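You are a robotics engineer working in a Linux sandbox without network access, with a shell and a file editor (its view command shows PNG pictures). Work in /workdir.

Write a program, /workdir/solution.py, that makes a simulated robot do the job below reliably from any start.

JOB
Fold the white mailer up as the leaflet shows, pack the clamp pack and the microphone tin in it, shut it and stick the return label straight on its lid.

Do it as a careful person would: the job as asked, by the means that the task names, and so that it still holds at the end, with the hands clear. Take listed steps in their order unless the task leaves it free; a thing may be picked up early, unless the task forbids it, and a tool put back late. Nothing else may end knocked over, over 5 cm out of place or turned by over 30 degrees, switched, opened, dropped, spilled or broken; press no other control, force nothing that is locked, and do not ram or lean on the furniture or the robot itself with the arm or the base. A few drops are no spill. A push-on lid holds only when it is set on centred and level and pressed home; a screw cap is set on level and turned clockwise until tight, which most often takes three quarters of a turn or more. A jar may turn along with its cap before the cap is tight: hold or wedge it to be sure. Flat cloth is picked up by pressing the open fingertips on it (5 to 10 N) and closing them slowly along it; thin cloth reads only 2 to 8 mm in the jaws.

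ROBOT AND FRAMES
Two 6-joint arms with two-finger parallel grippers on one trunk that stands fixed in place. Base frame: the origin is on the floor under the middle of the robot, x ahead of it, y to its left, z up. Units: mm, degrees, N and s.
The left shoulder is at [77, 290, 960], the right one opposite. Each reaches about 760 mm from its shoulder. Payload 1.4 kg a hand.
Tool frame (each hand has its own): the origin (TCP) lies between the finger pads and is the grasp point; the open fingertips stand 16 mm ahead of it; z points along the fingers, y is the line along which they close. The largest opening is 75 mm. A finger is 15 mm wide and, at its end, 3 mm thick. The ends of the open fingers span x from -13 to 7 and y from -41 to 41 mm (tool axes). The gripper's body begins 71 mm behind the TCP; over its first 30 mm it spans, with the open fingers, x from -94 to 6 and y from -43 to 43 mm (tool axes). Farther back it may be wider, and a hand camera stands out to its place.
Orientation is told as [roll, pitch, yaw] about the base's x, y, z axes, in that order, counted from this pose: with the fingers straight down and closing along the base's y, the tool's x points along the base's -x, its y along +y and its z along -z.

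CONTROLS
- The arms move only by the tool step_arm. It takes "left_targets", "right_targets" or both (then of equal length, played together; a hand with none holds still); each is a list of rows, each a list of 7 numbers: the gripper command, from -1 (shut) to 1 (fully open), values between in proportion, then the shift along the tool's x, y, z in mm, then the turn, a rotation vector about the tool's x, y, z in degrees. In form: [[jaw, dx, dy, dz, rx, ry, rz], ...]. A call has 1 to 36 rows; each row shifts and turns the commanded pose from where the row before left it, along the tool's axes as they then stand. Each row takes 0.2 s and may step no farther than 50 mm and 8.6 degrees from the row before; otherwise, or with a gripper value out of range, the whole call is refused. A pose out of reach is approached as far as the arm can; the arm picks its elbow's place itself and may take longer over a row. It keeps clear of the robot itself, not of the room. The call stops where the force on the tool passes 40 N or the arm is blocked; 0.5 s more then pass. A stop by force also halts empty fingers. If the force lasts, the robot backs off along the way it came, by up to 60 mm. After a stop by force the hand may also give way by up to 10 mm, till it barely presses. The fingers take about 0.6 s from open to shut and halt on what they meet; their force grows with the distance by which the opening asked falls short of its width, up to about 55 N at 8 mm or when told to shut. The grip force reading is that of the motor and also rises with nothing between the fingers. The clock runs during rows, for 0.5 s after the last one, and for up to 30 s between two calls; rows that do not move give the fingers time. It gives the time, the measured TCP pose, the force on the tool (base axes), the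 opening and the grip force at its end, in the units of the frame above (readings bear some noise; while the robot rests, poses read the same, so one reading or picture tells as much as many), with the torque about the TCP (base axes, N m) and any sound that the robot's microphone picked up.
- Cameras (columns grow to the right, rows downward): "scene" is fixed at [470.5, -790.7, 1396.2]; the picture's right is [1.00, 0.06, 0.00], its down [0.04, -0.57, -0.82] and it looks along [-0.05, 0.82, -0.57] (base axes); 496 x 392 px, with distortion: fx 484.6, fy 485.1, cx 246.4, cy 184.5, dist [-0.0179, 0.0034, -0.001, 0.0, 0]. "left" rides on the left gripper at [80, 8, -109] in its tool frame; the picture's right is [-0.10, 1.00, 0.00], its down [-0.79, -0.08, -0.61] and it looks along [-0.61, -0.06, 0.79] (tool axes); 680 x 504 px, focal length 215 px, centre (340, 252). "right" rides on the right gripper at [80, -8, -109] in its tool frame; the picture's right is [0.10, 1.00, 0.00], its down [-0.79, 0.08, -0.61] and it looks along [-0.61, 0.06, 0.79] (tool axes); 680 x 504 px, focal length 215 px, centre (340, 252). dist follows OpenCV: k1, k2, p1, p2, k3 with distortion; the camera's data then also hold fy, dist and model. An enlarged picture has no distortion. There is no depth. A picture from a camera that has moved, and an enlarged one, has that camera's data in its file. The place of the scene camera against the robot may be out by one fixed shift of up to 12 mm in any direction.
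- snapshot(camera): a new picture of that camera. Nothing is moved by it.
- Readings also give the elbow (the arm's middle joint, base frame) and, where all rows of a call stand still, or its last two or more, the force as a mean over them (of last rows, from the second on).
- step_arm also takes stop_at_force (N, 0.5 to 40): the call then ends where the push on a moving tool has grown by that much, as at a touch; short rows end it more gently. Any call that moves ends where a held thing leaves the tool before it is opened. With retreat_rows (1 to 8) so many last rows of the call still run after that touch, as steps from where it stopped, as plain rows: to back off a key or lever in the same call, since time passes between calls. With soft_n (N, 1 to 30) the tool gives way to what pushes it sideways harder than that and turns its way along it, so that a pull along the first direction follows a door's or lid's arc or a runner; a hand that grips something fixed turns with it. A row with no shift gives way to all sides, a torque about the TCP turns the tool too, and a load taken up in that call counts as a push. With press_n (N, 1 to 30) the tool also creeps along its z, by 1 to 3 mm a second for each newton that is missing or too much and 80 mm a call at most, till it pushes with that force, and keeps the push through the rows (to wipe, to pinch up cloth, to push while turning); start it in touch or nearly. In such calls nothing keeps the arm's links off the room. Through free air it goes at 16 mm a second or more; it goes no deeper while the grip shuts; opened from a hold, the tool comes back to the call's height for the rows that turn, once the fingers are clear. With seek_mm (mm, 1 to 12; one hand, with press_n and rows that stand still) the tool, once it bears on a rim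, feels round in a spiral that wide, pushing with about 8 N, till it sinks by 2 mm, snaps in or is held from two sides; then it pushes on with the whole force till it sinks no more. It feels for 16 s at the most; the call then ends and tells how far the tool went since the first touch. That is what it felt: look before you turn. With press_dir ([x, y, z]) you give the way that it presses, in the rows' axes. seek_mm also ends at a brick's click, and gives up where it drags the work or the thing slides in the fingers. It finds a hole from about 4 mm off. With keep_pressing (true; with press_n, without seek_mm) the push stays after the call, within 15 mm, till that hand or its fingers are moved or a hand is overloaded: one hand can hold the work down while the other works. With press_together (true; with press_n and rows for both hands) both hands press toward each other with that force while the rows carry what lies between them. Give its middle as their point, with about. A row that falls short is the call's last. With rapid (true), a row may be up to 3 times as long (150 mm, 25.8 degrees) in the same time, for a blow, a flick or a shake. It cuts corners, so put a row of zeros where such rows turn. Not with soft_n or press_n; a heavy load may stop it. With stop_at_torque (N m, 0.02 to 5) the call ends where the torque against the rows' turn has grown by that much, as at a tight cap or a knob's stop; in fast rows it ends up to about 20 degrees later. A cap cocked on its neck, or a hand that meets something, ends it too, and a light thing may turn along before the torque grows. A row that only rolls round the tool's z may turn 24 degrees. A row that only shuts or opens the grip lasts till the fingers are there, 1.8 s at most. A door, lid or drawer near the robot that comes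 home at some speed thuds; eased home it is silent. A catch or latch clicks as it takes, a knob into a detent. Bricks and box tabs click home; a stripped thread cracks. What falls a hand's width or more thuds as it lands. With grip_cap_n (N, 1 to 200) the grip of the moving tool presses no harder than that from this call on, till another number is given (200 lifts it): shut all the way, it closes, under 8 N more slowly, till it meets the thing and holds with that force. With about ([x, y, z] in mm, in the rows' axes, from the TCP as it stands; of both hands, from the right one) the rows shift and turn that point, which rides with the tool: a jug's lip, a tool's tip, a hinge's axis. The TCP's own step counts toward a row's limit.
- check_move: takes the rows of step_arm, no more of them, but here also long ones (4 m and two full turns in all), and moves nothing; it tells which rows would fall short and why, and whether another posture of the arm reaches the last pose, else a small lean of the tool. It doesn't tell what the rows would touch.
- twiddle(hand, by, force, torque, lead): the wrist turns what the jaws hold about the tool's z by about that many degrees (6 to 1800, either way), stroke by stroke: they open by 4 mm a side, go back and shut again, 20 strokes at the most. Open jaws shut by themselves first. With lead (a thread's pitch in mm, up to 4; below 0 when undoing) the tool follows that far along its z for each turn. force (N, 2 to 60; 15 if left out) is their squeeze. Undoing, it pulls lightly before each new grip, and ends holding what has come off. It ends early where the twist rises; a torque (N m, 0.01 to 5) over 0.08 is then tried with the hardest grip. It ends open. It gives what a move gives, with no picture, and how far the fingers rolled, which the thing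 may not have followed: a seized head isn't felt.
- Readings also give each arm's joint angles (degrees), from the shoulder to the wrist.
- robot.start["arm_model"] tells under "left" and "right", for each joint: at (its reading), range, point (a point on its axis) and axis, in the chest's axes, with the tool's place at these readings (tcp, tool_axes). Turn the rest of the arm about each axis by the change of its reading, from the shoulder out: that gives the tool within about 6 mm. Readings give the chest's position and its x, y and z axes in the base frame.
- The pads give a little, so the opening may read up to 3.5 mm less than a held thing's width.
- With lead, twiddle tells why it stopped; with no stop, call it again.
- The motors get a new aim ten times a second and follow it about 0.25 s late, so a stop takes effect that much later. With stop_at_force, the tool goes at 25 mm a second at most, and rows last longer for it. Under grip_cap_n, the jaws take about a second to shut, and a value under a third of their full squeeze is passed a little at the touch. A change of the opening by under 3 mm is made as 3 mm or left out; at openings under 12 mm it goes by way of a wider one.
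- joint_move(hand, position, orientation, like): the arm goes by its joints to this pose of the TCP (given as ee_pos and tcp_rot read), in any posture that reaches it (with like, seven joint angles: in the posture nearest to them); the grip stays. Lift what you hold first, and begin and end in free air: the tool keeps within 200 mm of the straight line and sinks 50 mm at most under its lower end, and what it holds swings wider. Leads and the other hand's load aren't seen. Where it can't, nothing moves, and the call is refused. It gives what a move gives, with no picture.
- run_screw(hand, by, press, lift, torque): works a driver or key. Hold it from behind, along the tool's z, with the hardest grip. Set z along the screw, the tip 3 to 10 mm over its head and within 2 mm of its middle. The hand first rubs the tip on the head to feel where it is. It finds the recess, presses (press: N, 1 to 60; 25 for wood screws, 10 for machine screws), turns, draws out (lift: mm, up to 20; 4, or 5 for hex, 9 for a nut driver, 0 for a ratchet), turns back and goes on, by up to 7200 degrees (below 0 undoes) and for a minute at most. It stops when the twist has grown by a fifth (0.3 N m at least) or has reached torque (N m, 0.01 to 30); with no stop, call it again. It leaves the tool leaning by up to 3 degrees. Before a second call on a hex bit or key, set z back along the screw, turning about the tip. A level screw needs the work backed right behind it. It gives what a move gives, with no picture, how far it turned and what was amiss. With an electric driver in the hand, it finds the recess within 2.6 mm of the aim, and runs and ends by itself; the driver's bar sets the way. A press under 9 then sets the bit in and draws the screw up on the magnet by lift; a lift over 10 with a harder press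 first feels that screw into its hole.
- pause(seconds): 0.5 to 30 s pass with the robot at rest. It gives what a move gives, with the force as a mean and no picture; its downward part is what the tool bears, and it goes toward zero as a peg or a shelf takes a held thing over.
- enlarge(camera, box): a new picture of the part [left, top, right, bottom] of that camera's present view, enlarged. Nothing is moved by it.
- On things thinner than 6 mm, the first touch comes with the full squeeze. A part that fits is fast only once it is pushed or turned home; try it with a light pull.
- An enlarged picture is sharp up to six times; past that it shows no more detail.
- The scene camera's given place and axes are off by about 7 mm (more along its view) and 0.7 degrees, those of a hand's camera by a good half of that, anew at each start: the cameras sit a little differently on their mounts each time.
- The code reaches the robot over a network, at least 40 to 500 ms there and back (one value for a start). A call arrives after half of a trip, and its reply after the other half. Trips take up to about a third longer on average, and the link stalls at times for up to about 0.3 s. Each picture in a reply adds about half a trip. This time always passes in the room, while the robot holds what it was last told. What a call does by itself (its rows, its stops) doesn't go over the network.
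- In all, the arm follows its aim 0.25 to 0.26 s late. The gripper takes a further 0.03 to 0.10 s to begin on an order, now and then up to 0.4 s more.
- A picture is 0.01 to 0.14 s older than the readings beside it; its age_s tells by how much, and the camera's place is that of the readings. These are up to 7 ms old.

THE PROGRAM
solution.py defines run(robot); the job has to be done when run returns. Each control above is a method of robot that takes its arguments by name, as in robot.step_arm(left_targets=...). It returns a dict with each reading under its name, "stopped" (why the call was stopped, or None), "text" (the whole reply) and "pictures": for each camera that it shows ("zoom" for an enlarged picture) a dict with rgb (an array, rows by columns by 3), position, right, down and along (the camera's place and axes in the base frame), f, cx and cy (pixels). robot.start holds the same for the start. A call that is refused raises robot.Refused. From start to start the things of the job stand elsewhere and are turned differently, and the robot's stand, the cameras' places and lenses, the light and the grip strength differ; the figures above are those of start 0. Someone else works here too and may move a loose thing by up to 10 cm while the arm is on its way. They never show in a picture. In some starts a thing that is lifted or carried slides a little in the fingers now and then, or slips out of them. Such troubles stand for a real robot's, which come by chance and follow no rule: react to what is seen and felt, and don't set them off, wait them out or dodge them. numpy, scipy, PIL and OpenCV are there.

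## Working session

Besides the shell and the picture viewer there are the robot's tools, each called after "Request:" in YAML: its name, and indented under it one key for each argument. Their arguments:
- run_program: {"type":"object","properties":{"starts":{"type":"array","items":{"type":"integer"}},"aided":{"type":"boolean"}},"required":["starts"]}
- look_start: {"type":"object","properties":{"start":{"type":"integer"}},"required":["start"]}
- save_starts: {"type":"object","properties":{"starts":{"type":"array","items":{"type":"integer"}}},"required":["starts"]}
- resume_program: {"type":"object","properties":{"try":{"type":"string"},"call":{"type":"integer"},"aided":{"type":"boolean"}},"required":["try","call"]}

Start 0 reads:
time: 0.0
left_ee_pos: [303.2, 140.4, 957.1]
left_tcp_rot: [0.2, -0.3, -0.2]
left_ft_force: [0.7, -0.8, 0.4]
left_torque: [-0.01, 0.0, 0.01]
left_grip_width: 75.0
left_grasp_force: 0.0
left_joint angles: [29.2, 12.3, 0.0, 96.0, 71.4, 90.3, 29.0]
left_elbow: [127.0, 262.9, 1217.9]
right_ee_pos: [261.2, -82.8, 1011.2]
right_tcp_rot: [0.0, -0.4, 0.2]
right_ft_force: [-0.1, 0.3, -0.7]
right_torque: [-0.01, 0.01, -0.02]
right_grip_width: 75.0
right_grasp_force: 0.0
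right_joint angles: [41.7, 12.3, 0.0, 83.8, 83.6, 90.3, 41.4]
right_elbow: [116.9, -249.1, 1218.0]
chest position: [0.2, -0.0, 959.9]
chest axes: [[1.0, 0.0, 0.0], [0.0, 1.0, 0.0], [0.0, 0.0, 1.0]]
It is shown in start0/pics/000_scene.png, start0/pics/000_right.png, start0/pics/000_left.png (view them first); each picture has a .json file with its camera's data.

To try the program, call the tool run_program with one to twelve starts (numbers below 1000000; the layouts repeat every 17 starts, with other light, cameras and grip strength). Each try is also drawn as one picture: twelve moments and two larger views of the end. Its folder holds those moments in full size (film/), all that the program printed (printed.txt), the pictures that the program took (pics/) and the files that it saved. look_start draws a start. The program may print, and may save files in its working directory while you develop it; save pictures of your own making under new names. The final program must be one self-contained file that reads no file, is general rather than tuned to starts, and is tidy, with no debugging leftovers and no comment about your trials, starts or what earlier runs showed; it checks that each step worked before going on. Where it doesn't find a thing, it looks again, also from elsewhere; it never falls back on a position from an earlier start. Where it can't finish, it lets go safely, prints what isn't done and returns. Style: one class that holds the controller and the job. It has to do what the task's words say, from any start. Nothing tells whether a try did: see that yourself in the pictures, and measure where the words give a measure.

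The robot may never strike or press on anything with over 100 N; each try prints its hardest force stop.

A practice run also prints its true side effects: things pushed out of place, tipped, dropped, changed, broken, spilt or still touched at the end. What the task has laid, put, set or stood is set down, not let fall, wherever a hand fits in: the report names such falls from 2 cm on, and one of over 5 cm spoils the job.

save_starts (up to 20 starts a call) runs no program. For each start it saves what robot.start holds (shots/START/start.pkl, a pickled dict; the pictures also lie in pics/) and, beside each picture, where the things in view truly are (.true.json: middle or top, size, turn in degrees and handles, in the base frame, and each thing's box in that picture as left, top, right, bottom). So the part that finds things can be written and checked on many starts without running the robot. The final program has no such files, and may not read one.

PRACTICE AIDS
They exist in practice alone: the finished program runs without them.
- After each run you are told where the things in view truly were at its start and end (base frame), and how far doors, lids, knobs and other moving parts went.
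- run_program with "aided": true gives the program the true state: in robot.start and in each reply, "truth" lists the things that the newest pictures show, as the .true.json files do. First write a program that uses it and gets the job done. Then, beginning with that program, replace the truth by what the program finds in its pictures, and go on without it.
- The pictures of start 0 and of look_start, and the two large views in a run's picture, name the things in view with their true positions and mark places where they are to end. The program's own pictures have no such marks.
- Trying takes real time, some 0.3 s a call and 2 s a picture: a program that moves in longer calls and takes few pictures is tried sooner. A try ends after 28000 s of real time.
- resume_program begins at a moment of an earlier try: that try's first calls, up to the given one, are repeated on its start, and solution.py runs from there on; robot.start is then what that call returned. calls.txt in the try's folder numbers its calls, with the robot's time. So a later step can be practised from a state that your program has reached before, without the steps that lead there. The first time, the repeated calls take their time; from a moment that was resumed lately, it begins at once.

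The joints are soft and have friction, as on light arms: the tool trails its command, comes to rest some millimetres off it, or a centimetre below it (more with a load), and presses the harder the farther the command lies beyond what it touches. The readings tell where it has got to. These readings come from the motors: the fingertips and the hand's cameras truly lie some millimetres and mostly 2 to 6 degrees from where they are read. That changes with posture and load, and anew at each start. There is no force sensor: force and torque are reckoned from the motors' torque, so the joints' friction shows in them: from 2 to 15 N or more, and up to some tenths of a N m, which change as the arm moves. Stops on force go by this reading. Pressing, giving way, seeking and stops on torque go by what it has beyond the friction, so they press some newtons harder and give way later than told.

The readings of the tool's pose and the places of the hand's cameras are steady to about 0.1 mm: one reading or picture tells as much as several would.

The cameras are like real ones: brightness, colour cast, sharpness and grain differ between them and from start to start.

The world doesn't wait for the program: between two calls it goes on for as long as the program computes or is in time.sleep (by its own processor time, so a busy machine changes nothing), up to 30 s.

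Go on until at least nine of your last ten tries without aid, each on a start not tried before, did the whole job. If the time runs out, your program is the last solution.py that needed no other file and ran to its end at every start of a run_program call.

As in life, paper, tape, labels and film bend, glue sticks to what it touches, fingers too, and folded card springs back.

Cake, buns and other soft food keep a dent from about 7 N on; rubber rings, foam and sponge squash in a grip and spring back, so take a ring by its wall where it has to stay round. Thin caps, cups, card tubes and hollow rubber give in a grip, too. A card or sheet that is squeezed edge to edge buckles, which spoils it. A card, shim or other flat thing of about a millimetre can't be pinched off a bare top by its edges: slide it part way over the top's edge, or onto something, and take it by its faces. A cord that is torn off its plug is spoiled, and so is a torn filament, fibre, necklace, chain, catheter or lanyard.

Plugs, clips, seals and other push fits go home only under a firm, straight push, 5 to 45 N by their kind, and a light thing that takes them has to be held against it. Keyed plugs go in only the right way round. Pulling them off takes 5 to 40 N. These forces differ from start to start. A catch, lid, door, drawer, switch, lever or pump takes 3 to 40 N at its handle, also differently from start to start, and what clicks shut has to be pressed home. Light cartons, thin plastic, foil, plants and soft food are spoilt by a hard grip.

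```bash
cd /workdir; ls -laR . | head -50; cat start0/pics/*.json; nproc; free -g; python3 --version
```

```text
.:
total 16
drwxr-xr-x  4 agent agent 4096 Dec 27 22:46 .
drwxr-xr-x 22 root  root  4096 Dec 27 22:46 ..
drwxr-xr-x  2 agent agent 4096 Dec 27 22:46 pics
drwxr-xr-x  3 agent agent 4096 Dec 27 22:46 start0

./pics:
total 8
drwxr-xr-x 2 agent agent 4096 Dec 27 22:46 .
drwxr-xr-x 4 agent agent 4096 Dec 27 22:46 ..

./start0:
total 12
drwxr-xr-x 3 agent agent 4096 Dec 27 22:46 .
drwxr-xr-x 4 agent agent 4096 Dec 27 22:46 ..
drwxr-xr-x 2 agent agent 4096 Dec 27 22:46 pics

./start0/pics:
total 1180
drwxr-xr-x 2 agent agent   4096 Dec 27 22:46 .
drwxr-xr-x 3 agent agent   4096 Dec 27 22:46 ..
-rw-r--r-- 1 agent agent    196 Jan  1  1970 000_left.json
-rw-r--r-- 1 agent agent 476339 Jan  1  1970 000_left.png
-rw-r--r-- 1 agent agent    196 Jan  1  1970 000_right.json
-rw-r--r-- 1 agent agent 401643 Jan  1  1970 000_right.png
-rw-r--r-- 1 agent agent    269 Jan  1  1970 000_scene.json
-rw-r--r-- 1 agent agent 301130 Jan  1  1970 000_scene.png
{"position": [223.4, 148.7, 1066.0], "right": [0.1024, 0.9947, 0.0043], "down": [0.783, -0.0834, 0.6163], "along": [0.6135, -0.0598, -0.7874], "f": 215.0, "cx": 340.0, "cy": 252.0, "age_s": 0.049}{"position": [181.9, -90.5, 1119.8], "right": [-0.1005, 0.9949, 0.0002], "down": [0.7822, 0.0788, 0.6179], "along": [0.6148, 0.0623, -0.7862], "f": 215.0, "cx": 340.0, "cy": 252.0, "age_s": 0.037}{"position": [470.5, -790.7, 1396.2], "right": [0.998, 0.0636, 0.0], "down": [0.0362, -0.568, -0.8222], "along": [-0.0523, 0.8206, -0.5691], "f": 484.6, "cx": 246.4, "cy": 184.5, "fy": 485.1, "dist": [-0.0179, 0.0034, -0.001, 0.0, 0], "model": "radial", "age_s": 0.046}2
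               total        used        free      shared  buff/cache   available
Mem:               3           0           3           0           0           3
Swap:              0           0           0
Python 3.13.15
```

View /workdir/start0/pics/000_scene.png

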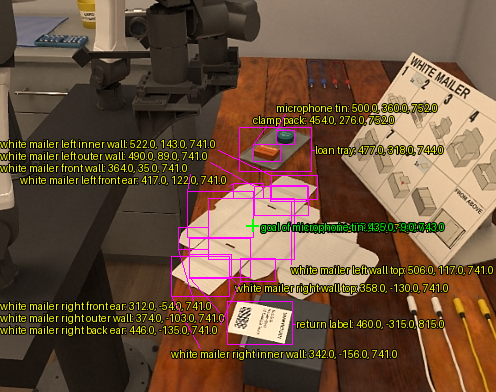

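View /workdir/start0/pics/000_right.png

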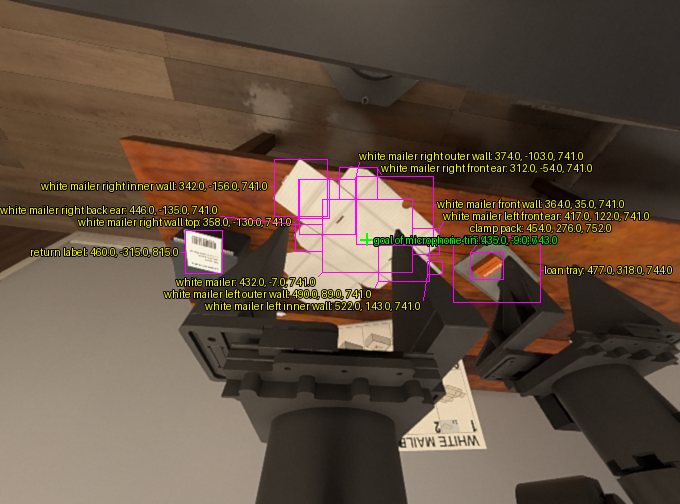

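View /workdir/start0/pics/000_left.png

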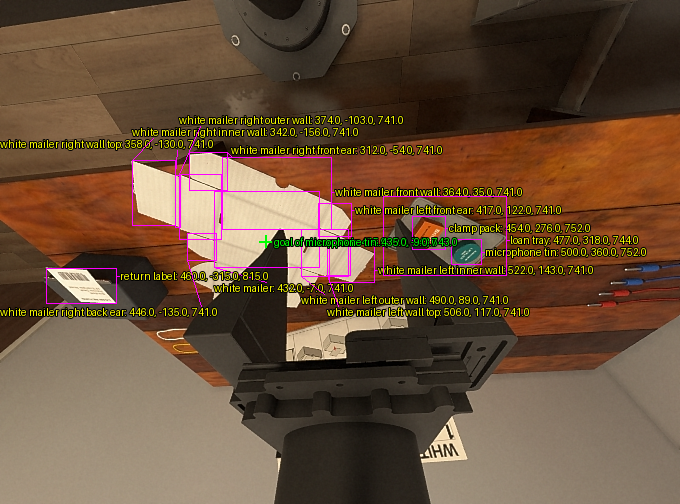

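Request:
save_starts:
  starts: [0,1,2,3,4,5,6,7,8,9,10,11,12,13,14,15,16]

```text
shots/0: start.pkl, pics/000_scene.true.json, pics/000_right.true.json, pics/000_left.true.json
shots/1: start.pkl, pics/000_scene.true.json, pics/000_right.true.json, pics/000_left.true.json
shots/2: start.pkl, pics/000_scene.true.json, pics/000_right.true.json, pics/000_left.true.json
shots/3: start.pkl, pics/000_scene.true.json, pics/000_right.true.json, pics/000_left.true.json
shots/4: start.pkl, pics/000_scene.true.json, pics/000_right.true.json, pics/000_left.true.json
shots/5: start.pkl, pics/000_scene.true.json, pics/000_right.true.json, pics/000_left.true.json
shots/6: start.pkl, pics/000_scene.true.json, pics/000_right.true.json, pics/000_left.true.json
shots/7: start.pkl, pics/000_scene.true.json, pics/000_right.true.json, pics/000_left.true.json
shots/8: start.pkl, pics/000_scene.true.json, pics/000_right.true.json, pics/000_left.true.json
shots/9: start.pkl, pics/000_scene.true.json, pics/000_right.true.json, pics/000_left.true.json
shots/10: start.pkl, pics/000_scene.true.json, pics/000_right.true.json, pics/000_left.true.json
shots/11: start.pkl, pics/000_scene.true.json, pics/000_right.true.json, pics/000_left.true.json
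shots/12: start.pkl, pics/000_scene.true.json, pics/000_right.true.json, pics/000_left.true.json
shots/13: start.pkl, pics/000_scene.true.json, pics/000_right.true.json, pics/000_left.true.json
shots/14: start.pkl, pics/000_scene.true.json, pics/000_right.true.json, pics/000_left.true.json
shots/15: start.pkl, pics/000_scene.true.json, pics/000_right.true.json, pics/000_left.true.json
shots/16: start.pkl, pics/000_scene.true.json, pics/000_right.true.json, pics/000_left.true.json
```

```bash
cd /workdir; ls shots/0 shots/0/pics; cat shots/0/pics/000_scene.true.json; echo; python3 -c "
import pickle
d=pickle.load(open('shots/0/start.pkl','rb'))
for k,v in d.items():
    if k=='pictures':
        for c,p in v.items():
            print(c,{kk:(vv if kk!='rgb' else vv.shape) for kk,vv in p.items()})
    else: print(k,':',v)
"
```

```text
shots/0:
pics
start.pkl

shots/0/pics:
000_left.json
000_left.png
000_left.true.json
000_right.json
000_right.png
000_right.true.json
000_scene.json
000_scene.png
000_scene.true.json
{"time_s": 0.0, "things": [{"name": "white mailer", "centre": [432.0, -7.0, 741.0], "size": [166.0, 103.0, 3.0], "yaw": -121.0, "tilt": 0, "foot_top_z": [740.0, 743.0], "box": [208, 198, 294, 259]}, {"name": "clamp pack", "centre": [454.0, 276.0, 752.0], "size": [56.0, 40.0, 17.0], "yaw": -25.0, "tilt": 0, "foot_top_z": [744.0, 761.0], "box": [253, 144, 280, 161]}, {"name": "white mailer inside", "top": [435.0, -9.0, 743.0], "size": [122.0, 76.0], "yaw": -121.0}, {"name": "microphone tin", "centre": [500.0, 360.0, 752.0], "size": [48.0, 48.0, 17.0], "yaw": -29.0, "tilt": 0, "foot_top_z": [744.0, 761.0], "box": [276, 130, 294, 144]}, {"name": "return label", "centre": [460.0, -315.0, 815.0], "size": [60.0, 85.0, 0.0], "yaw": -101.0, "tilt": 0, "foot_top_z": [814.0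, 816.0], "box": [227, 301, 292, 344]}, {"name": "white mailer left front ear", "centre": [417.0, 122.0, 741.0], "handles": [[429.0, 134.0, 741.0]], "moves": "turns", "axis": [0.86, -0.52, 0.0], "pivot": [404.0, 104.0, 741.0], "now": -0.0, "shut_open": [90.0, 0.0], "box": [233, 183, 263, 198]}, {"name": "white mailer front wall", "centre": [364.0, 35.0, 741.0], "moves": "turns", "axis": [0.52, 0.86, 0.0], "pivot": [388.0, 20.0, 741.0], "now": 0.0, "shut_open": [90.0, 0.0], "box": [187, 191, 253, 237]}, {"name": "white mailer right front ear", "centre": [312.0, -54.0, 741.0], "handles": [[306.0, -70.0, 741.0]], "moves": "turns", "axis": [-0.86, 0.52, 0.0], "pivot": [321.0, -33.0, 741.0], "now": -0.0, "shut_open": [90.0, 0.0], "box": [178, 227, 208, 249]}, {"name": "white mailer right wall top", "centre": [358.0, -130.0, 741.0], "moves": "turns", "axis": [-0.86, 0.52, 0.0], "pivot": [360.0, -127.0, 741.0], "now": -0.0, "shut_open": [90.0, 0.0], "box": [189, 254, 231, 278]}, {"name": "white mailer right inner wall", "centre": [342.0, -156.0, 741.0], "handles": [[331.0, -174.0, 741.0]], "moves": "turns", "axis": [-0.86, 0.52, 0.0], "pivot": [356.0, -133.0, 741.0], "now": -0.0, "shut_open": [90.0, 0.0], "box": [171, 256, 229, 296]}, {"name": "white mailer left outer wall", "centre": [490.0, 89.0, 741.0], "moves": "turns", "axis": [0.86, -0.52, 0.0], "pivot": [475.0, 65.0, 741.0], "now": -0.0, "shut_open": [90.0, 0.0], "box": [254, 186, 308, 215]}, {"name": "white mailer right outer wall", "centre": [374.0, -103.0, 741.0], "moves": "turns", "axis": [-0.86, 0.52, 0.0], "pivot": [389.0, -78.0, 741.0], "now": -0.0, "shut_open": [90.0, 0.0], "box": [189, 238, 250, 277]}, {"name": "white mailer left wall top", "centre": [506.0, 117.0, 741.0], "moves": "turns", "axis": [0.86, -0.52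, 0.0], "pivot": [504.0, 114.0, 741.0], "now": -0.0, "shut_open": [90.0, 0.0], "box": [270, 185, 307, 201]}, {"name": "white mailer left inner wall", "centre": [522.0, 143.0, 741.0], "handles": [[532.0, 161.0, 741.0]], "moves": "turns", "axis": [0.86, -0.52, 0.0], "pivot": [508.0, 120.0, 741.0], "now": -0.0, "shut_open": [90.0, 0.0], "box": [271, 175, 317, 199]}, {"name": "white mailer right back ear", "centre": [446.0, -135.0, 741.0], "handles": [[434.0, -147.0, 741.0]], "moves": "turns", "axis": [-0.86, 0.52, 0.0], "pivot": [460.0, -117.0, 741.0], "now": 0.0, "shut_open": [90.0, 0.0], "box": [240, 258, 275, 281]}, {"name": "loan tray", "centre": [477.0, 318.0, 744.0], "size": [110.0, 200.0, 8.0], "yaw": -29.0, "tilt": 0, "foot_top_z": [740.0, 748.0], "box": [239, 127, 311, 171]}]}
stopped : None
text : time: 0.0
left_ee_pos: [303.2, 140.4, 957.1]
left_tcp_rot: [0.2, -0.3, -0.2]
left_ft_force: [0.7, -0.8, 0.4]
left_torque: [-0.01, 0.0, 0.01]
left_grip_width: 75.0
left_grasp_force: 0.0
left_joint angles: [29.2, 12.3, 0.0, 96.0, 71.4, 90.3, 29.0]
left_elbow: [127.0, 262.9, 1217.9]
right_ee_pos: [261.2, -82.8, 1011.2]
right_tcp_rot: [0.0, -0.4, 0.2]
right_ft_force: [-0.1, 0.3, -0.7]
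right_torque: [-0.01, 0.01, -0.02]
right_grip_width: 75.0
right_grasp_force: 0.0
right_joint angles: [41.7, 12.3, 0.0, 83.8, 83.6, 90.3, 41.4]
right_elbow: [116.9, -249.1, 1218.0]
chest position: [0.2, -0.0, 959.9]
chest axes: [[1.0, 0.0, 0.0], [0.0, 1.0, 0.0], [0.0, 0.0, 1.0]]
time : 0.0
left_ee_pos : [303.2, 140.4, 957.1]
left_tcp_rot : [0.2, -0.3, -0.2]
left_ft_force : [0.7, -0.8, 0.4]
left_torque : [-0.01, 0.0, 0.01]
left_grip_width : 75.0
left_grasp_force : 0.0
left_joint angles : [29.2, 12.3, 0.0, 96.0, 71.4, 90.3, 29.0]
left_elbow : [127.0, 262.9, 1217.9]
right_ee_pos : [261.2, -82.8, 1011.2]
right_tcp_rot : [0.0, -0.4, 0.2]
right_ft_force : [-0.1, 0.3, -0.7]
right_torque : [-0.01, 0.01, -0.02]
right_grip_width : 75.0
right_grasp_force : 0.0
right_joint angles : [41.7, 12.3, 0.0, 83.8, 83.6, 90.3, 41.4]
right_elbow : [116.9, -249.1, 1218.0]
chest position : [0.2, -0.0, 959.9]
chest axes : [[1.0, 0.0, 0.0], [0.0, 1.0, 0.0], [0.0, 0.0, 1.0]]
scene {'position': array([ 470.5, -790.7, 1396.2]), 'right': array([0.998 , 0.0636, 0.    ]), 'down': array([ 0.0362, -0.568 , -0.8222]), 'along': array([-0.0523,  0.8206, -0.5691]), 'f': 484.6, 'cx': 246.4, 'cy': 184.5, 'fy': 485.1, 'dist': array([-0.0179,  0.0034, -0.001 ,  0.    ,  0.    ]), 'model': 'radial', 'age_s': 0.046, 'rgb': (392, 496, 3)}
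right {'position': array([ 181.9,  -90.5, 1119.8]), 'right': array([-1.005e-01,  9.949e-01,  2.000e-04]), 'down': array([0.7822, 0.0788, 0.6179]), 'along': array([ 0.6148,  0.0623, -0.7862]), 'f': 215.0, 'cx': 340.0, 'cy': 252.0, 'age_s': 0.037, 'rgb': (504, 680, 3)}
left {'position': array([ 223.4,  148.7, 1066. ]), 'right': array([0.1024, 0.9947, 0.0043]), 'down': array([ 0.783 , -0.0834,  0.6163]), 'along': array([ 0.6135, -0.0598, -0.7874]), 'f': 215.0, 'cx': 340.0, 'cy': 252.0, 'age_s': 0.049, 'rgb': (504, 680, 3)}
arm_model : {'left': {'at': [29.25, 12.35, 0.0, 96.0, 71.44, 90.32, 29.03], 'range': [[-148.0, 173.0], [-88.0, 118.0], [0.0, 0.0], [2.0, 175.0], [-88.0, 88.0], [2.0, 178.0], [-118.0, 118.0]], 'point': [[60.0, 300.0, -40.9], [77.4, 290.2, 0.0], [77.4, 290.2, 0.0], [126.7, 262.6, 257.9], [346.1, 139.8, 237.7], [380.8, 120.4, 163.9], [346.5, 139.8, 128.4]], 'axis': [[0.0, 0.0, -1.0], [0.4886, 0.8725, 0.0], [0.0, 0.0, 0.0], [0.4886, 0.8725, 0.0], [0.4886, 0.8725, 0.0], [0.8725, -0.4886, 0.0037], [-0.006, -0.003, 1.0]], 'slides': [False, False, False, False, False, False, False], 'tcp': [303.3, 140.3, -2.8], 'tool_axes': [[-1.0, 0.0039, -0.006], [0.0039, 1.0, 0.003], [0.006, 0.003, -1.0]]}, 'right': {'at': [41.68, 12.29, 0.0, 83.78, 83.58, 90.28, 41.44], 'range': [[-148.0, 173.0], [-88.0, 118.0], [0.0, 0.0], [2.0, 175.0], [-88.0, 88.0], [2.0, 178.0], [-118.0, 118.0]], 'point': [[60.0, -300.0, -40.9], [74.9, -286.7, 0.0], [74.9, -286.7, 0.0], [116.9, -249.3, 257.9], [303.6, -83.1, 291.7], [333.4, -56.5, 217.9], [304.2, -82.8, 182.4]], 'axis': [[0.0, 0.0, 1.0], [-0.665, 0.7469, 0.0], [0.0, 0.0, 0.0], [-0.665, 0.7469, 0.0], [-0.665, 0.7469, 0.0], [-0.7468, -0.665, -0.006], [0.0077, 0.0004, -1.0]], 'slides': [False, False, False, False, False, False, False], 'tcp':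 [261.2, -82.9, 51.1], 'tool_axes': [[-1.0, -0.0042, -0.0077], [-0.0042, 1.0, 0.0004], [0.0077, 0.0004, -1.0]]}}
```

View /workdir/shots/0/pics/000_scene.png

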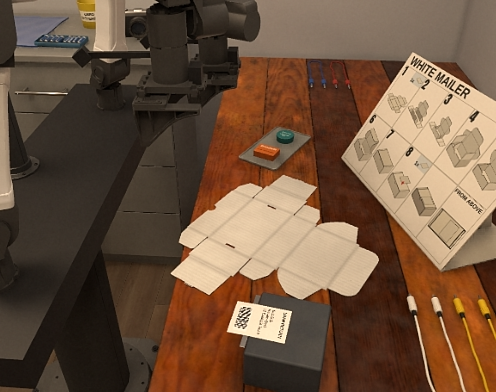

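```bash
cd /workdir; mkdir -p tmp; python3 -c "
import cv2,numpy as np
ims=[cv2.imread(f'shots/{i}/pics/000_scene.png') for i in range(17)]
print([i.shape for i in ims])
for k in range(3):
    sub=ims[k*6:(k+1)*6]
    sub=[cv2.resize(s,(620,490),interpolation=cv2.INTER_CUBIC) for s in sub]
    for j,s in enumerate(sub): cv2.putText(s,str(k*6+j),(10,30),0,1,(0,255,0),2)
    while len(sub)<6: sub.append(np.zeros_like(sub[0]))
    cv2.imwrite(f'tmp/m{k}.jpg',np.vstack([np.hstack(sub[:3]),np.hstack(sub[3:])]))
"
python3 - <<'E'
import json,pickle
for i in range(17):
    T={}
    for c in ('scene','left','right'):
        for t in json.load(open(f'/workdir/shots/{i}/pics/000_{c}.true.json'))['things']: T[t['name']]=t
    d=pickle.load(open(f'/workdir/shots/{i}/start.pkl','rb'))
    print(i, 'cam',d['pictures']['scene']['position'],d['pictures']['scene']['f'], 'chest',d['chest position'],d['left_ee_pos'],d['right_ee_pos'])
    for n,t in T.items():
        if 'moves' not in t: print('    ',n,t.get('centre',t.get('top')),t['size'],t['yaw'])
    print('    ',[n[13:] for n,t in T.items() if 'moves' in t])
E
```

```text
[(392, 496, 3), (392, 496, 3), (392, 496, 3), (392, 496, 3), (392, 496, 3), (392, 496, 3), (392, 496, 3), (392, 496, 3), (392, 496, 3), (392, 496, 3), (392, 496, 3), (392, 496, 3), (392, 496, 3), (392, 496, 3), (392, 496, 3), (392, 496, 3), (392, 496, 3)]
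0 cam [ 470.5 -790.7 1396.2] 484.6 chest [0.2, -0.0, 959.9] [303.2, 140.4, 957.1] [261.2, -82.8, 1011.2]
     white mailer [432.0, -7.0, 741.0] [166.0, 103.0, 3.0] -121.0
     clamp pack [454.0, 276.0, 752.0] [56.0, 40.0, 17.0] -25.0
     white mailer inside [435.0, -9.0, 743.0] [122.0, 76.0] -121.0
     microphone tin [500.0, 360.0, 752.0] [48.0, 48.0, 17.0] -29.0
     return label [460.0, -315.0, 815.0] [60.0, 85.0, 0.0] -101.0
     loan tray [477.0, 318.0, 744.0] [110.0, 200.0, 8.0] -29.0
     ['left front ear', 'front wall', 'right front ear', 'right wall top', 'right inner wall', 'left outer wall', 'right outer wall', 'left wall top', 'left inner wall', 'right back ear']
1 cam [ 329.5 -651.5 1523.7] 437.0 chest [0.1, -0.1, 960.1] [344.5, 270.2, 957.7] [268.1, -47.4, 957.7]
     white mailer [376.0, 15.0, 741.0] [166.0, 103.0, 3.0] -129.0
     clamp pack [419.0, 340.0, 752.0] [56.0, 40.0, 17.0] 113.0
     white mailer inside [379.0, 13.0, 743.0] [122.0, 76.0] -129.0
     microphone tin [328.0, 309.0, 752.0] [48.0, 48.0, 17.0] 109.0
     return label [355.0, -299.0, 815.0] [60.0, 85.0, 0.0] -92.0
     loan tray [373.0, 324.0, 744.0] [110.0, 200.0, 8.0] 109.0
     ['right outer wall', 'right wall top', 'right front ear', 'right inner wall', 'right back ear', 'front wall', 'left front ear', 'back wall', 'left inner wall', 'left wall top']
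2 cam [ 158.6  864.9 1881.1] 525.0 chest [-0.1, 0.1, 959.9] [325.8, 220.5, 956.5] [271.7, -13.7, 957.9]
     white mailer [449.0, 70.0, 741.0] [166.0, 103.0, 3.0] -39.0
     clamp pack [466.0, 389.0, 752.0] [56.0, 40.0, 17.0] 70.0
     white mailer inside [451.0, 73.0, 743.0] [122.0, 76.0] -39.0
     microphone tin [379.0, 428.0, 752.0] [48.0, 48.0, 17.0] 66.0
     return label [463.0, -249.0, 815.0] [60.0, 85.0, 0.0] -74.0
     loan tray [422.0, 409.0, 744.0] [110.0, 200.0, 8.0] 66.0
     ['left inner wall', 'left wall top', 'left outer wall', 'left back ear', 'left front ear', 'front wall', 'left lid wing', 'back wall', 'right front ear', 'lid']
3 cam [ 221.6  702.3 1832.1] 505.7 chest [-0.1, -0.0, 960.1] [320.0, 100.0, 957.1] [297.0, -151.7, 986.5]
     white mailer [450.0, -71.0, 741.0] [166.0, 103.0, 3.0] -73.0
     clamp pack [480.0, 301.0, 752.0] [56.0, 40.0, 17.0] -139.0
     white mailer inside [454.0, -70.0, 743.0] [122.0, 76.0] -73.0
     microphone tin [538.0, 224.0, 752.0] [48.0, 48.0, 17.0] -143.0
     return label [570.0, -364.0, 815.0] [60.0, 85.0, 0.0] -103.0
     loan tray [509.0, 262.0, 744.0] [110.0, 200.0, 8.0] -143.0
     ['left inner wall', 'left wall top', 'left front ear', 'left outer wall', 'front wall', 'right front ear', 'left back ear', 'right outer wall', 'right wall top', 'right inner wall']
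4 cam [ 171.7  554.3 1610.7] 327.6 chest [0.1, 0.1, 959.8] [270.3, 456.3, 956.0] [353.1, -172.9, 956.6]
     white mailer [419.0, -56.0, 741.0] [166.0, 103.0, 3.0] -113.0
     clamp pack [552.0, 277.0, 752.0] [56.0, 40.0, 17.0] -140.0
     white mailer inside [423.0, -58.0, 743.0] [122.0, 76.0] -113.0
     microphone tin [608.0, 199.0, 752.0] [48.0, 48.0, 17.0] -144.0
     return label [565.0, -445.0, 815.0] [60.0, 85.0, 0.0] -76.0
     ['right wall top', 'right outer wall', 'right inner wall', 'right front ear', 'right back ear', 'front wall', 'back wall', 'right lid wing', 'lid', 'left front ear', 'left outer wall']
5 cam [ 174.9   98.6 2101.8] 540.1 chest [-0.0, 0.0, 960.0] [354.1, 169.3, 957.2] [309.8, -122.2, 957.1]
     white mailer [481.0, -60.0, 741.0] [166.0, 103.0, 3.0] -90.0
     clamp pack [450.0, 314.0, 752.0] [56.0, 40.0, 17.0] -139.0
     white mailer inside [485.0, -60.0, 743.0] [122.0, 76.0] -90.0
     microphone tin [507.0, 237.0, 752.0] [48.0, 48.0, 17.0] -143.0
     return label [531.0, -323.0, 815.0] [60.0, 85.0, 0.0] -118.0
     loan tray [478.0, 276.0, 744.0] [110.0, 200.0, 8.0] -143.0
     ['right front ear', 'front wall', 'left front ear', 'left inner wall', 'left wall top', 'left outer wall', 'right outer wall', 'right wall top', 'right inner wall', 'left back ear']
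6 cam [ 267.9  681.8 1492.5] 430.5 chest [-0.1, -0.1, 960.0] [306.6, 134.1, 977.9] [308.9, -126.5, 985.6]
     white mailer [460.0, -26.0, 741.0] [166.0, 103.0, 3.0] -54.0
     clamp pack [410.0, 256.0, 752.0] [56.0, 40.0, 17.0] 87.0
     white mailer inside [463.0, -24.0, 743.0] [122.0, 76.0] -54.0
     microphone tin [315.0, 269.0, 752.0] [48.0, 48.0, 17.0] 83.0
     return label [437.0, -373.0, 815.0] [60.0, 85.0, 0.0] -83.0
     loan tray [362.0, 262.0, 744.0] [110.0, 200.0, 8.0] 83.0
     ['left inner wall', 'left wall top', 'left outer wall', 'front wall', 'left front ear', 'left back ear', 'right front ear', 'right outer wall', 'left lid wing', 'right wall top']
7 cam [ 245.8 -579.4 1552.5] 419.6 chest [-0.0, 0.1, 959.9] [313.8, 236.0, 1011.4] [268.1, -50.1, 956.7]
     white mailer [364.0, 58.0, 741.0] [166.0, 103.0, 3.0] -119.0
     clamp pack [411.0, 339.0, 752.0] [56.0, 40.0, 17.0] -88.0
     white mailer inside [368.0, 56.0, 743.0] [122.0, 76.0] -119.0
     microphone tin [507.0, 335.0, 752.0] [48.0, 48.0, 17.0] -92.0
     return label [430.0, -322.0, 815.0] [60.0, 85.0, 0.0] -88.0
     ['right wall top', 'right outer wall', 'right inner wall', 'right front ear', 'right back ear', 'front wall', 'left front ear', 'back wall', 'right lid wing', 'left wall top', 'left outer wall']
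8 cam [  91.2  544.5 1604.2] 446.7 chest [0.0, -0.0, 960.1] [281.5, 178.3, 1018.4] [319.5, -93.7, 957.1]
     white mailer [306.0, 10.0, 741.0] [166.0, 103.0, 3.0] -85.0
     clamp pack [387.0, 330.0, 752.0] [56.0, 40.0, 17.0] -139.0
     white mailer inside [310.0, 10.0, 743.0] [122.0, 76.0] -85.0
     microphone tin [444.0, 253.0, 752.0] [48.0, 48.0, 17.0] -143.0
     return label [311.0, -373.0, 815.0] [60.0, 85.0, 0.0] -111.0
     ['right outer wall', 'right wall top', 'right inner wall', 'right back ear', 'right front ear', 'back wall', 'front wall', 'right lid wing', 'left inner wall', 'left wall top', 'left outer wall']
9 cam [ 278.7 -654.  1469.2] 437.3 chest [-0.1, 0.1, 960.0] [307.8, 132.3, 981.0] [317.1, -104.5, 957.0]
     white mailer [403.0, -72.0, 741.0] [166.0, 103.0, 3.0] -35.0
     clamp pack [454.0, 357.0, 752.0] [56.0, 40.0, 17.0] -155.0
     white mailer inside [406.0, -69.0, 743.0] [122.0, 76.0] -35.0
     microphone tin [489.0, 268.0, 752.0] [48.0, 48.0, 17.0] -159.0
     return label [431.0, -337.0, 815.0] [60.0, 85.0, 0.0] -98.0
     ['left front ear', 'front wall', 'left outer wall', 'left wall top', 'left back ear', 'left inner wall', 'left lid wing', 'right front ear', 'back wall', 'right outer wall', 'right wall top']
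10 cam [ 105.8 -701.9 1397.2] 530.8 chest [-0.0, -0.1, 959.9] [317.6, 233.2, 992.7] [271.4, -34.9, 957.0]
     white mailer [249.0, 96.0, 741.0] [166.0, 103.0, 3.0] -105.0
     clamp pack [449.0, 230.0, 752.0] [56.0, 40.0, 17.0] -3.0
     white mailer inside [253.0, 95.0, 743.0] [122.0, 76.0] -105.0
     microphone tin [461.0, 325.0, 752.0] [48.0, 48.0, 17.0] -7.0
     return label [330.0, -317.0, 815.0] [60.0, 85.0, 0.0] -68.0
     ['right back ear', 'right outer wall', 'right wall top', 'right inner wall', 'right lid wing', 'back wall', 'left wall top', 'right front ear', 'left inner wall', 'left outer wall', 'left back ear']
11 cam [ 248.7 -693.9 1447.7] 513.9 chest [-0.1, -0.0, 960.1] [288.3, 167.9, 983.3] [322.1, -82.8, 957.0]
     white mailer [311.0, -13.0, 741.0] [166.0, 103.0, 3.0] -81.0
     clamp pack [278.0, 298.0, 752.0] [56.0, 40.0, 17.0] -55.0
     white mailer inside [315.0, -12.0, 743.0] [122.0, 76.0] -81.0
     microphone tin [361.0, 347.0, 752.0] [48.0, 48.0, 17.0] -59.0
     return label [330.0, -316.0, 815.0] [60.0, 85.0, 0.0] -122.0
     ['right outer wall', 'right wall top', 'right front ear', 'right back ear', 'right inner wall', 'front wall', 'back wall', 'left inner wall', 'left wall top', 'left outer wall', 'left back ear']
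12 cam [ 169.4  671.  1511.9] 505.8 chest [-0.2, -0.1, 959.9] [365.9, 274.8, 956.5] [324.7, -76.9, 956.6]
     white mailer [379.0, 10.0, 741.0] [166.0, 103.0, 3.0] -55.0
     clamp pack [442.0, 332.0, 752.0] [56.0, 40.0, 17.0] 57.0
     white mailer inside [382.0, 12.0, 743.0] [122.0, 76.0] -55.0
     microphone tin [366.0, 389.0, 752.0] [48.0, 48.0, 17.0] 53.0
     return label [355.0, -312.0, 815.0] [60.0, 85.0, 0.0] -96.0
     loan tray [404.0, 361.0, 744.0] [110.0, 200.0, 8.0] 53.0
     ['front wall', 'right front ear', 'right outer wall', 'left lid wing', 'left front ear', 'left back ear', 'right wall top', 'left inner wall', 'left wall top', 'right inner wall']
13 cam [ 129.5  721.9 1824.7] 531.8 chest [0.1, -0.1, 960.0] [312.7, 113.4, 957.1] [311.8, -116.7, 957.2]
     white mailer [373.0, -50.0, 741.0] [166.0, 103.0, 3.0] -129.0
     clamp pack [486.0, 287.0, 752.0] [56.0, 40.0, 17.0] 93.0
     white mailer inside [377.0, -53.0, 743.0] [122.0, 76.0] -129.0
     microphone tin [390.0, 289.0, 752.0] [48.0, 48.0, 17.0] 89.0
     return label [417.0, -395.0, 815.0] [60.0, 85.0, 0.0] -69.0
     ['right outer wall', 'right wall top', 'left front ear', 'right front ear', 'right back ear', 'right inner wall', 'front wall', 'back wall', 'left outer wall', 'left wall top', 'right lid wing']
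14 cam [ 387.   712.6 1514.9] 378.7 chest [-0.0, -0.0, 959.9] [332.4, 207.4, 955.7] [350.2, -488.2, 956.8]
     white mailer [469.0, 3.0, 741.0] [166.0, 103.0, 3.0] -107.0
     clamp pack [422.0, 292.0, 752.0] [56.0, 40.0, 17.0] -25.0
     white mailer inside [472.0, 2.0, 743.0] [122.0, 76.0] -107.0
     microphone tin [469.0, 376.0, 752.0] [48.0, 48.0, 17.0] -29.0
     return label [557.0, -340.0, 815.0] [60.0, 85.0, 0.0] -105.0
     loan tray [445.0, 334.0, 744.0] [110.0, 200.0, 8.0] -29.0
     label feeder [597.0, -351.0, 777.0] [120.0, 118.0, 75.0] -105.0
     ['left front ear', 'front wall', 'left wall top', 'left inner wall', 'left outer wall', 'left back ear', 'right front ear', 'back wall', 'right inner wall']
15 cam [   5.5  854.2 1669.3] 540.1 chest [-0.1, -0.1, 960.0] [318.6, 94.7, 957.7] [312.7, -118.9, 957.1]
     white mailer [321.0, -58.0, 741.0] [166.0, 103.0, 3.0] -88.0
     clamp pack [425.0, 285.0, 752.0] [56.0, 40.0, 17.0] -141.0
     white mailer inside [325.0, -58.0, 743.0] [122.0, 76.0] -88.0
     microphone tin [480.0, 207.0, 752.0] [48.0, 48.0, 17.0] -145.0
     return label [360.0, -398.0, 815.0] [60.0, 85.0, 0.0] -75.0
     ['left wall top', 'left inner wall', 'left outer wall', 'right outer wall', 'right front ear', 'right wall top', 'left back ear', 'front wall', 'left front ear', 'right back ear', 'back wall']
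16 cam [  74.3  768.6 1420.2] 448.5 chest [-0.1, -0.1, 960.0] [307.7, 249.9, 990.0] [325.1, -79.2, 957.4]
     white mailer [272.0, 2.0, 741.0] [166.0, 103.0, 3.0] -67.0
     clamp pack [346.0, 419.0, 752.0] [56.0, 40.0, 17.0] 162.0
     white mailer inside [276.0, 4.0, 743.0] [122.0, 76.0] -67.0
     microphone tin [310.0, 330.0, 752.0] [48.0, 48.0, 17.0] 158.0
     return label [298.0, -301.0, 815.0] [60.0, 85.0, 0.0] -88.0
     loan tray [328.0, 375.0, 744.0] [110.0, 200.0, 8.0] 158.0
     ['right outer wall', 'right wall top', 'right back ear', 'right inner wall', 'right front ear', 'back wall', 'front wall', 'right lid wing', 'lid', 'left back ear']
```

View /workdir/tmp/m0.jpg

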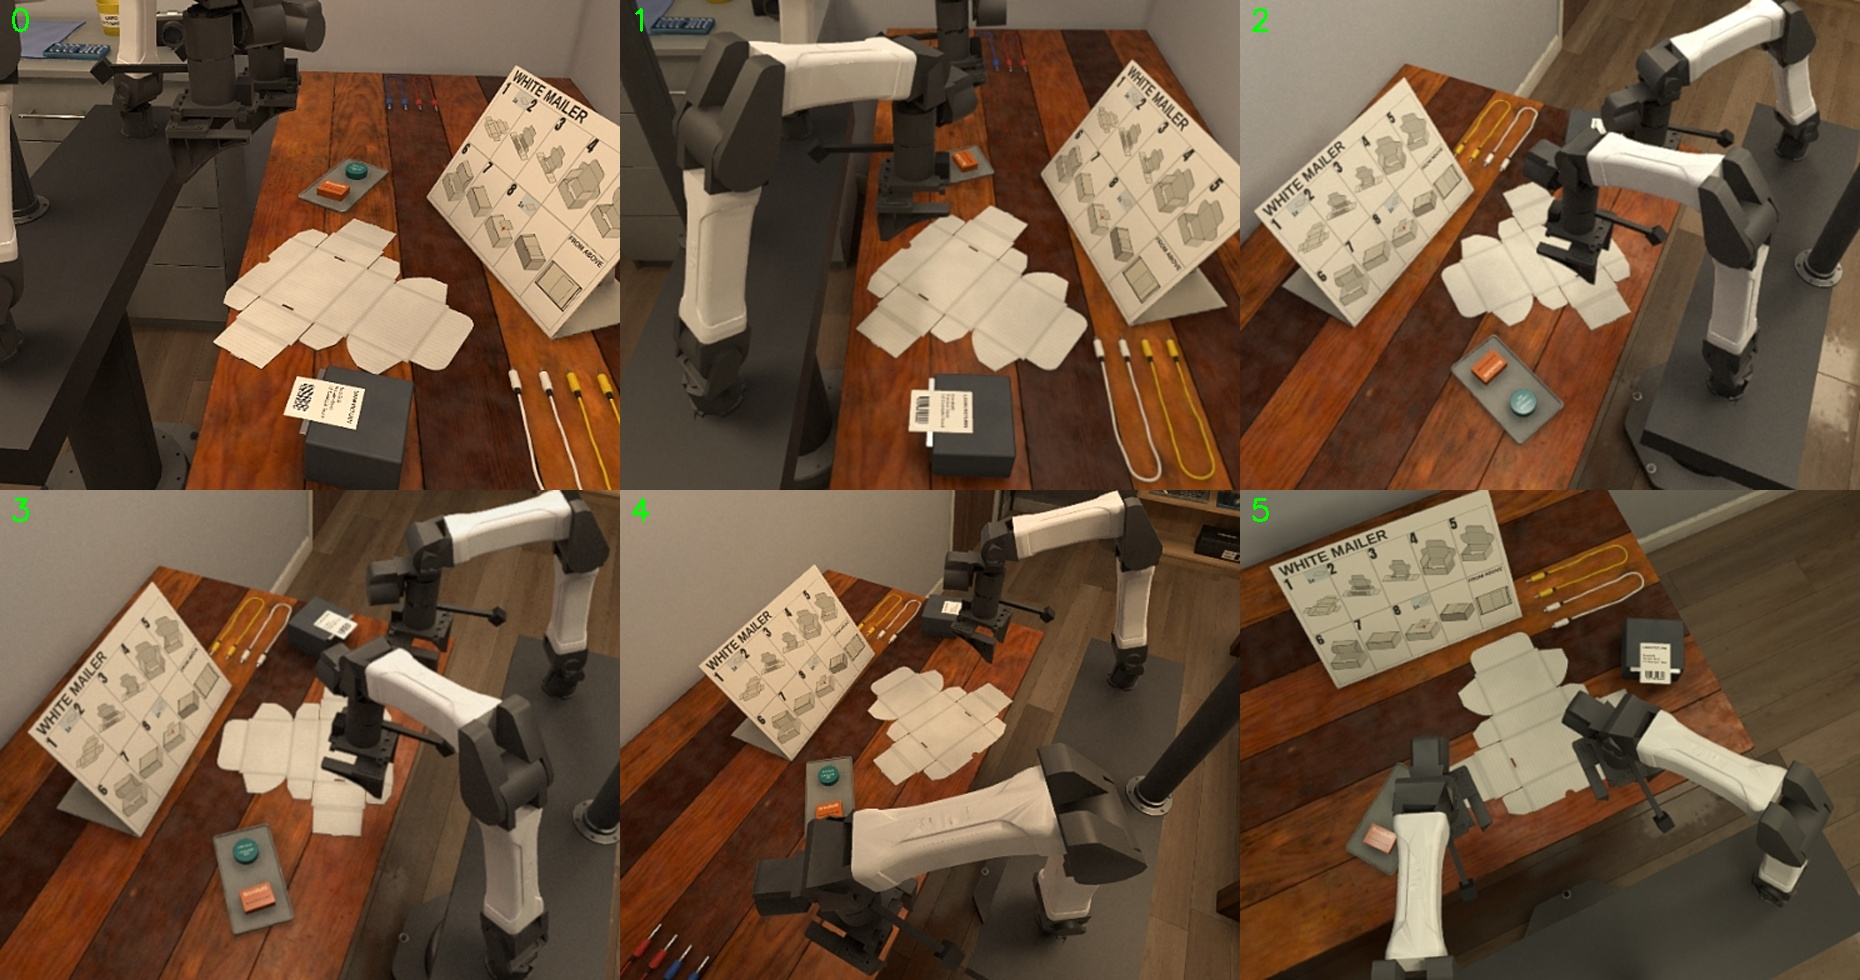

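View /workdir/tmp/m1.jpg

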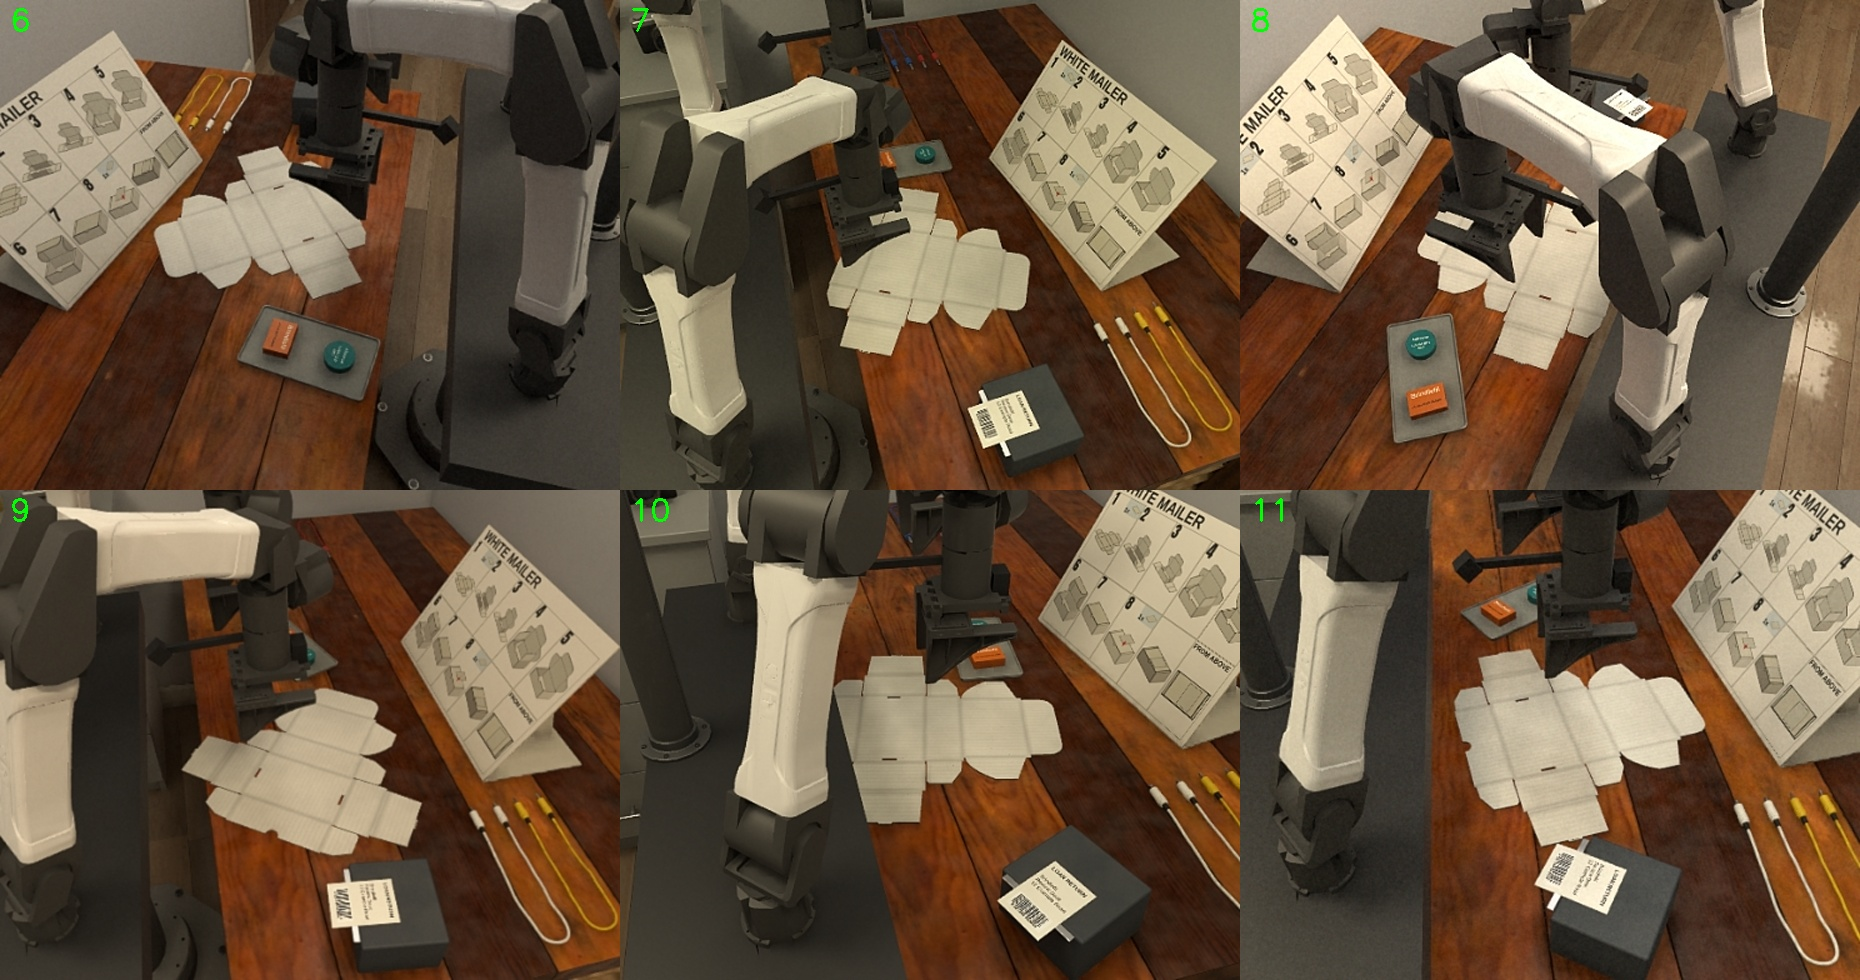

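View /workdir/tmp/m2.jpg

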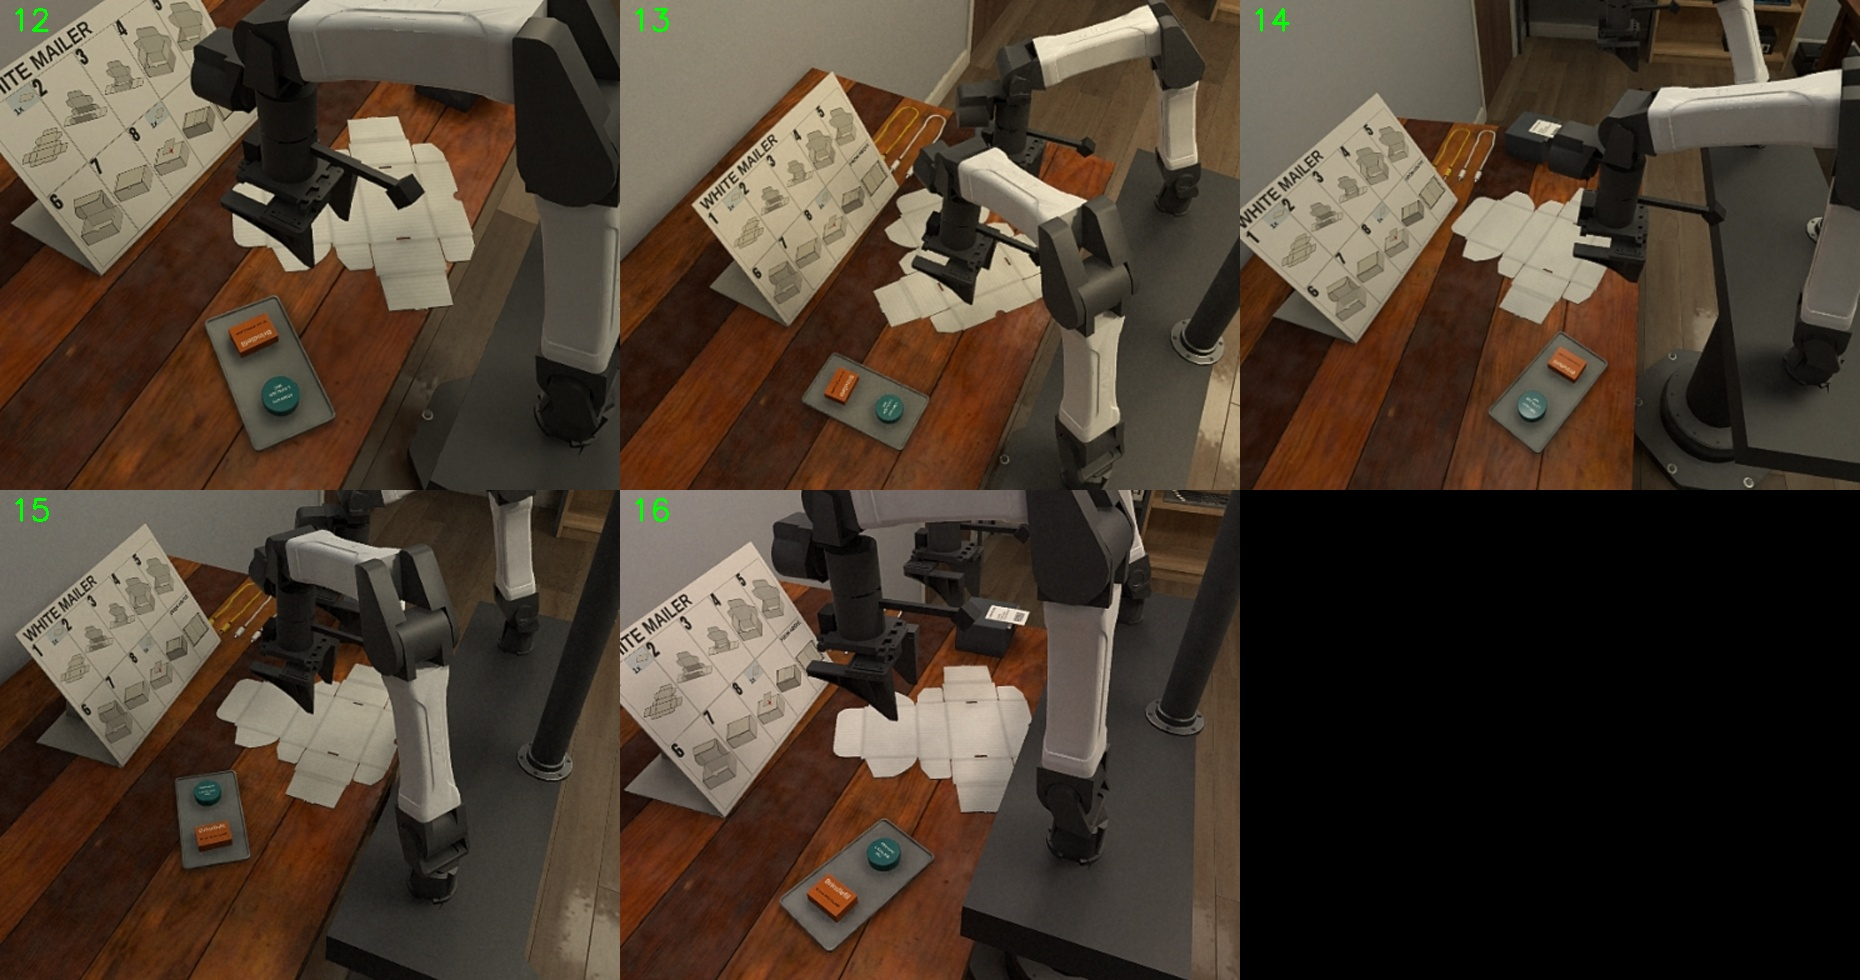

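```bash
cd /workdir; cat > solution.py <<'E'
import numpy as np
def run(robot):
    print([m for m in dir(robot) if not m.startswith('_')])
    print(robot.start.get('truth'))
    for box in ([20,0,240,170],[20,0,130,100],[100,0,230,90],[30,70,140,165],[110,50,240,140],[150,100,320,270],[380,90,440,170]):
        r=robot.enlarge(camera='scene',box=box)
        print(r['text'])
        print({k:(v if k!='rgb' else v.shape) for k,v in r['pictures']['zoom'].items()})
E
```

```text
(no output)
```

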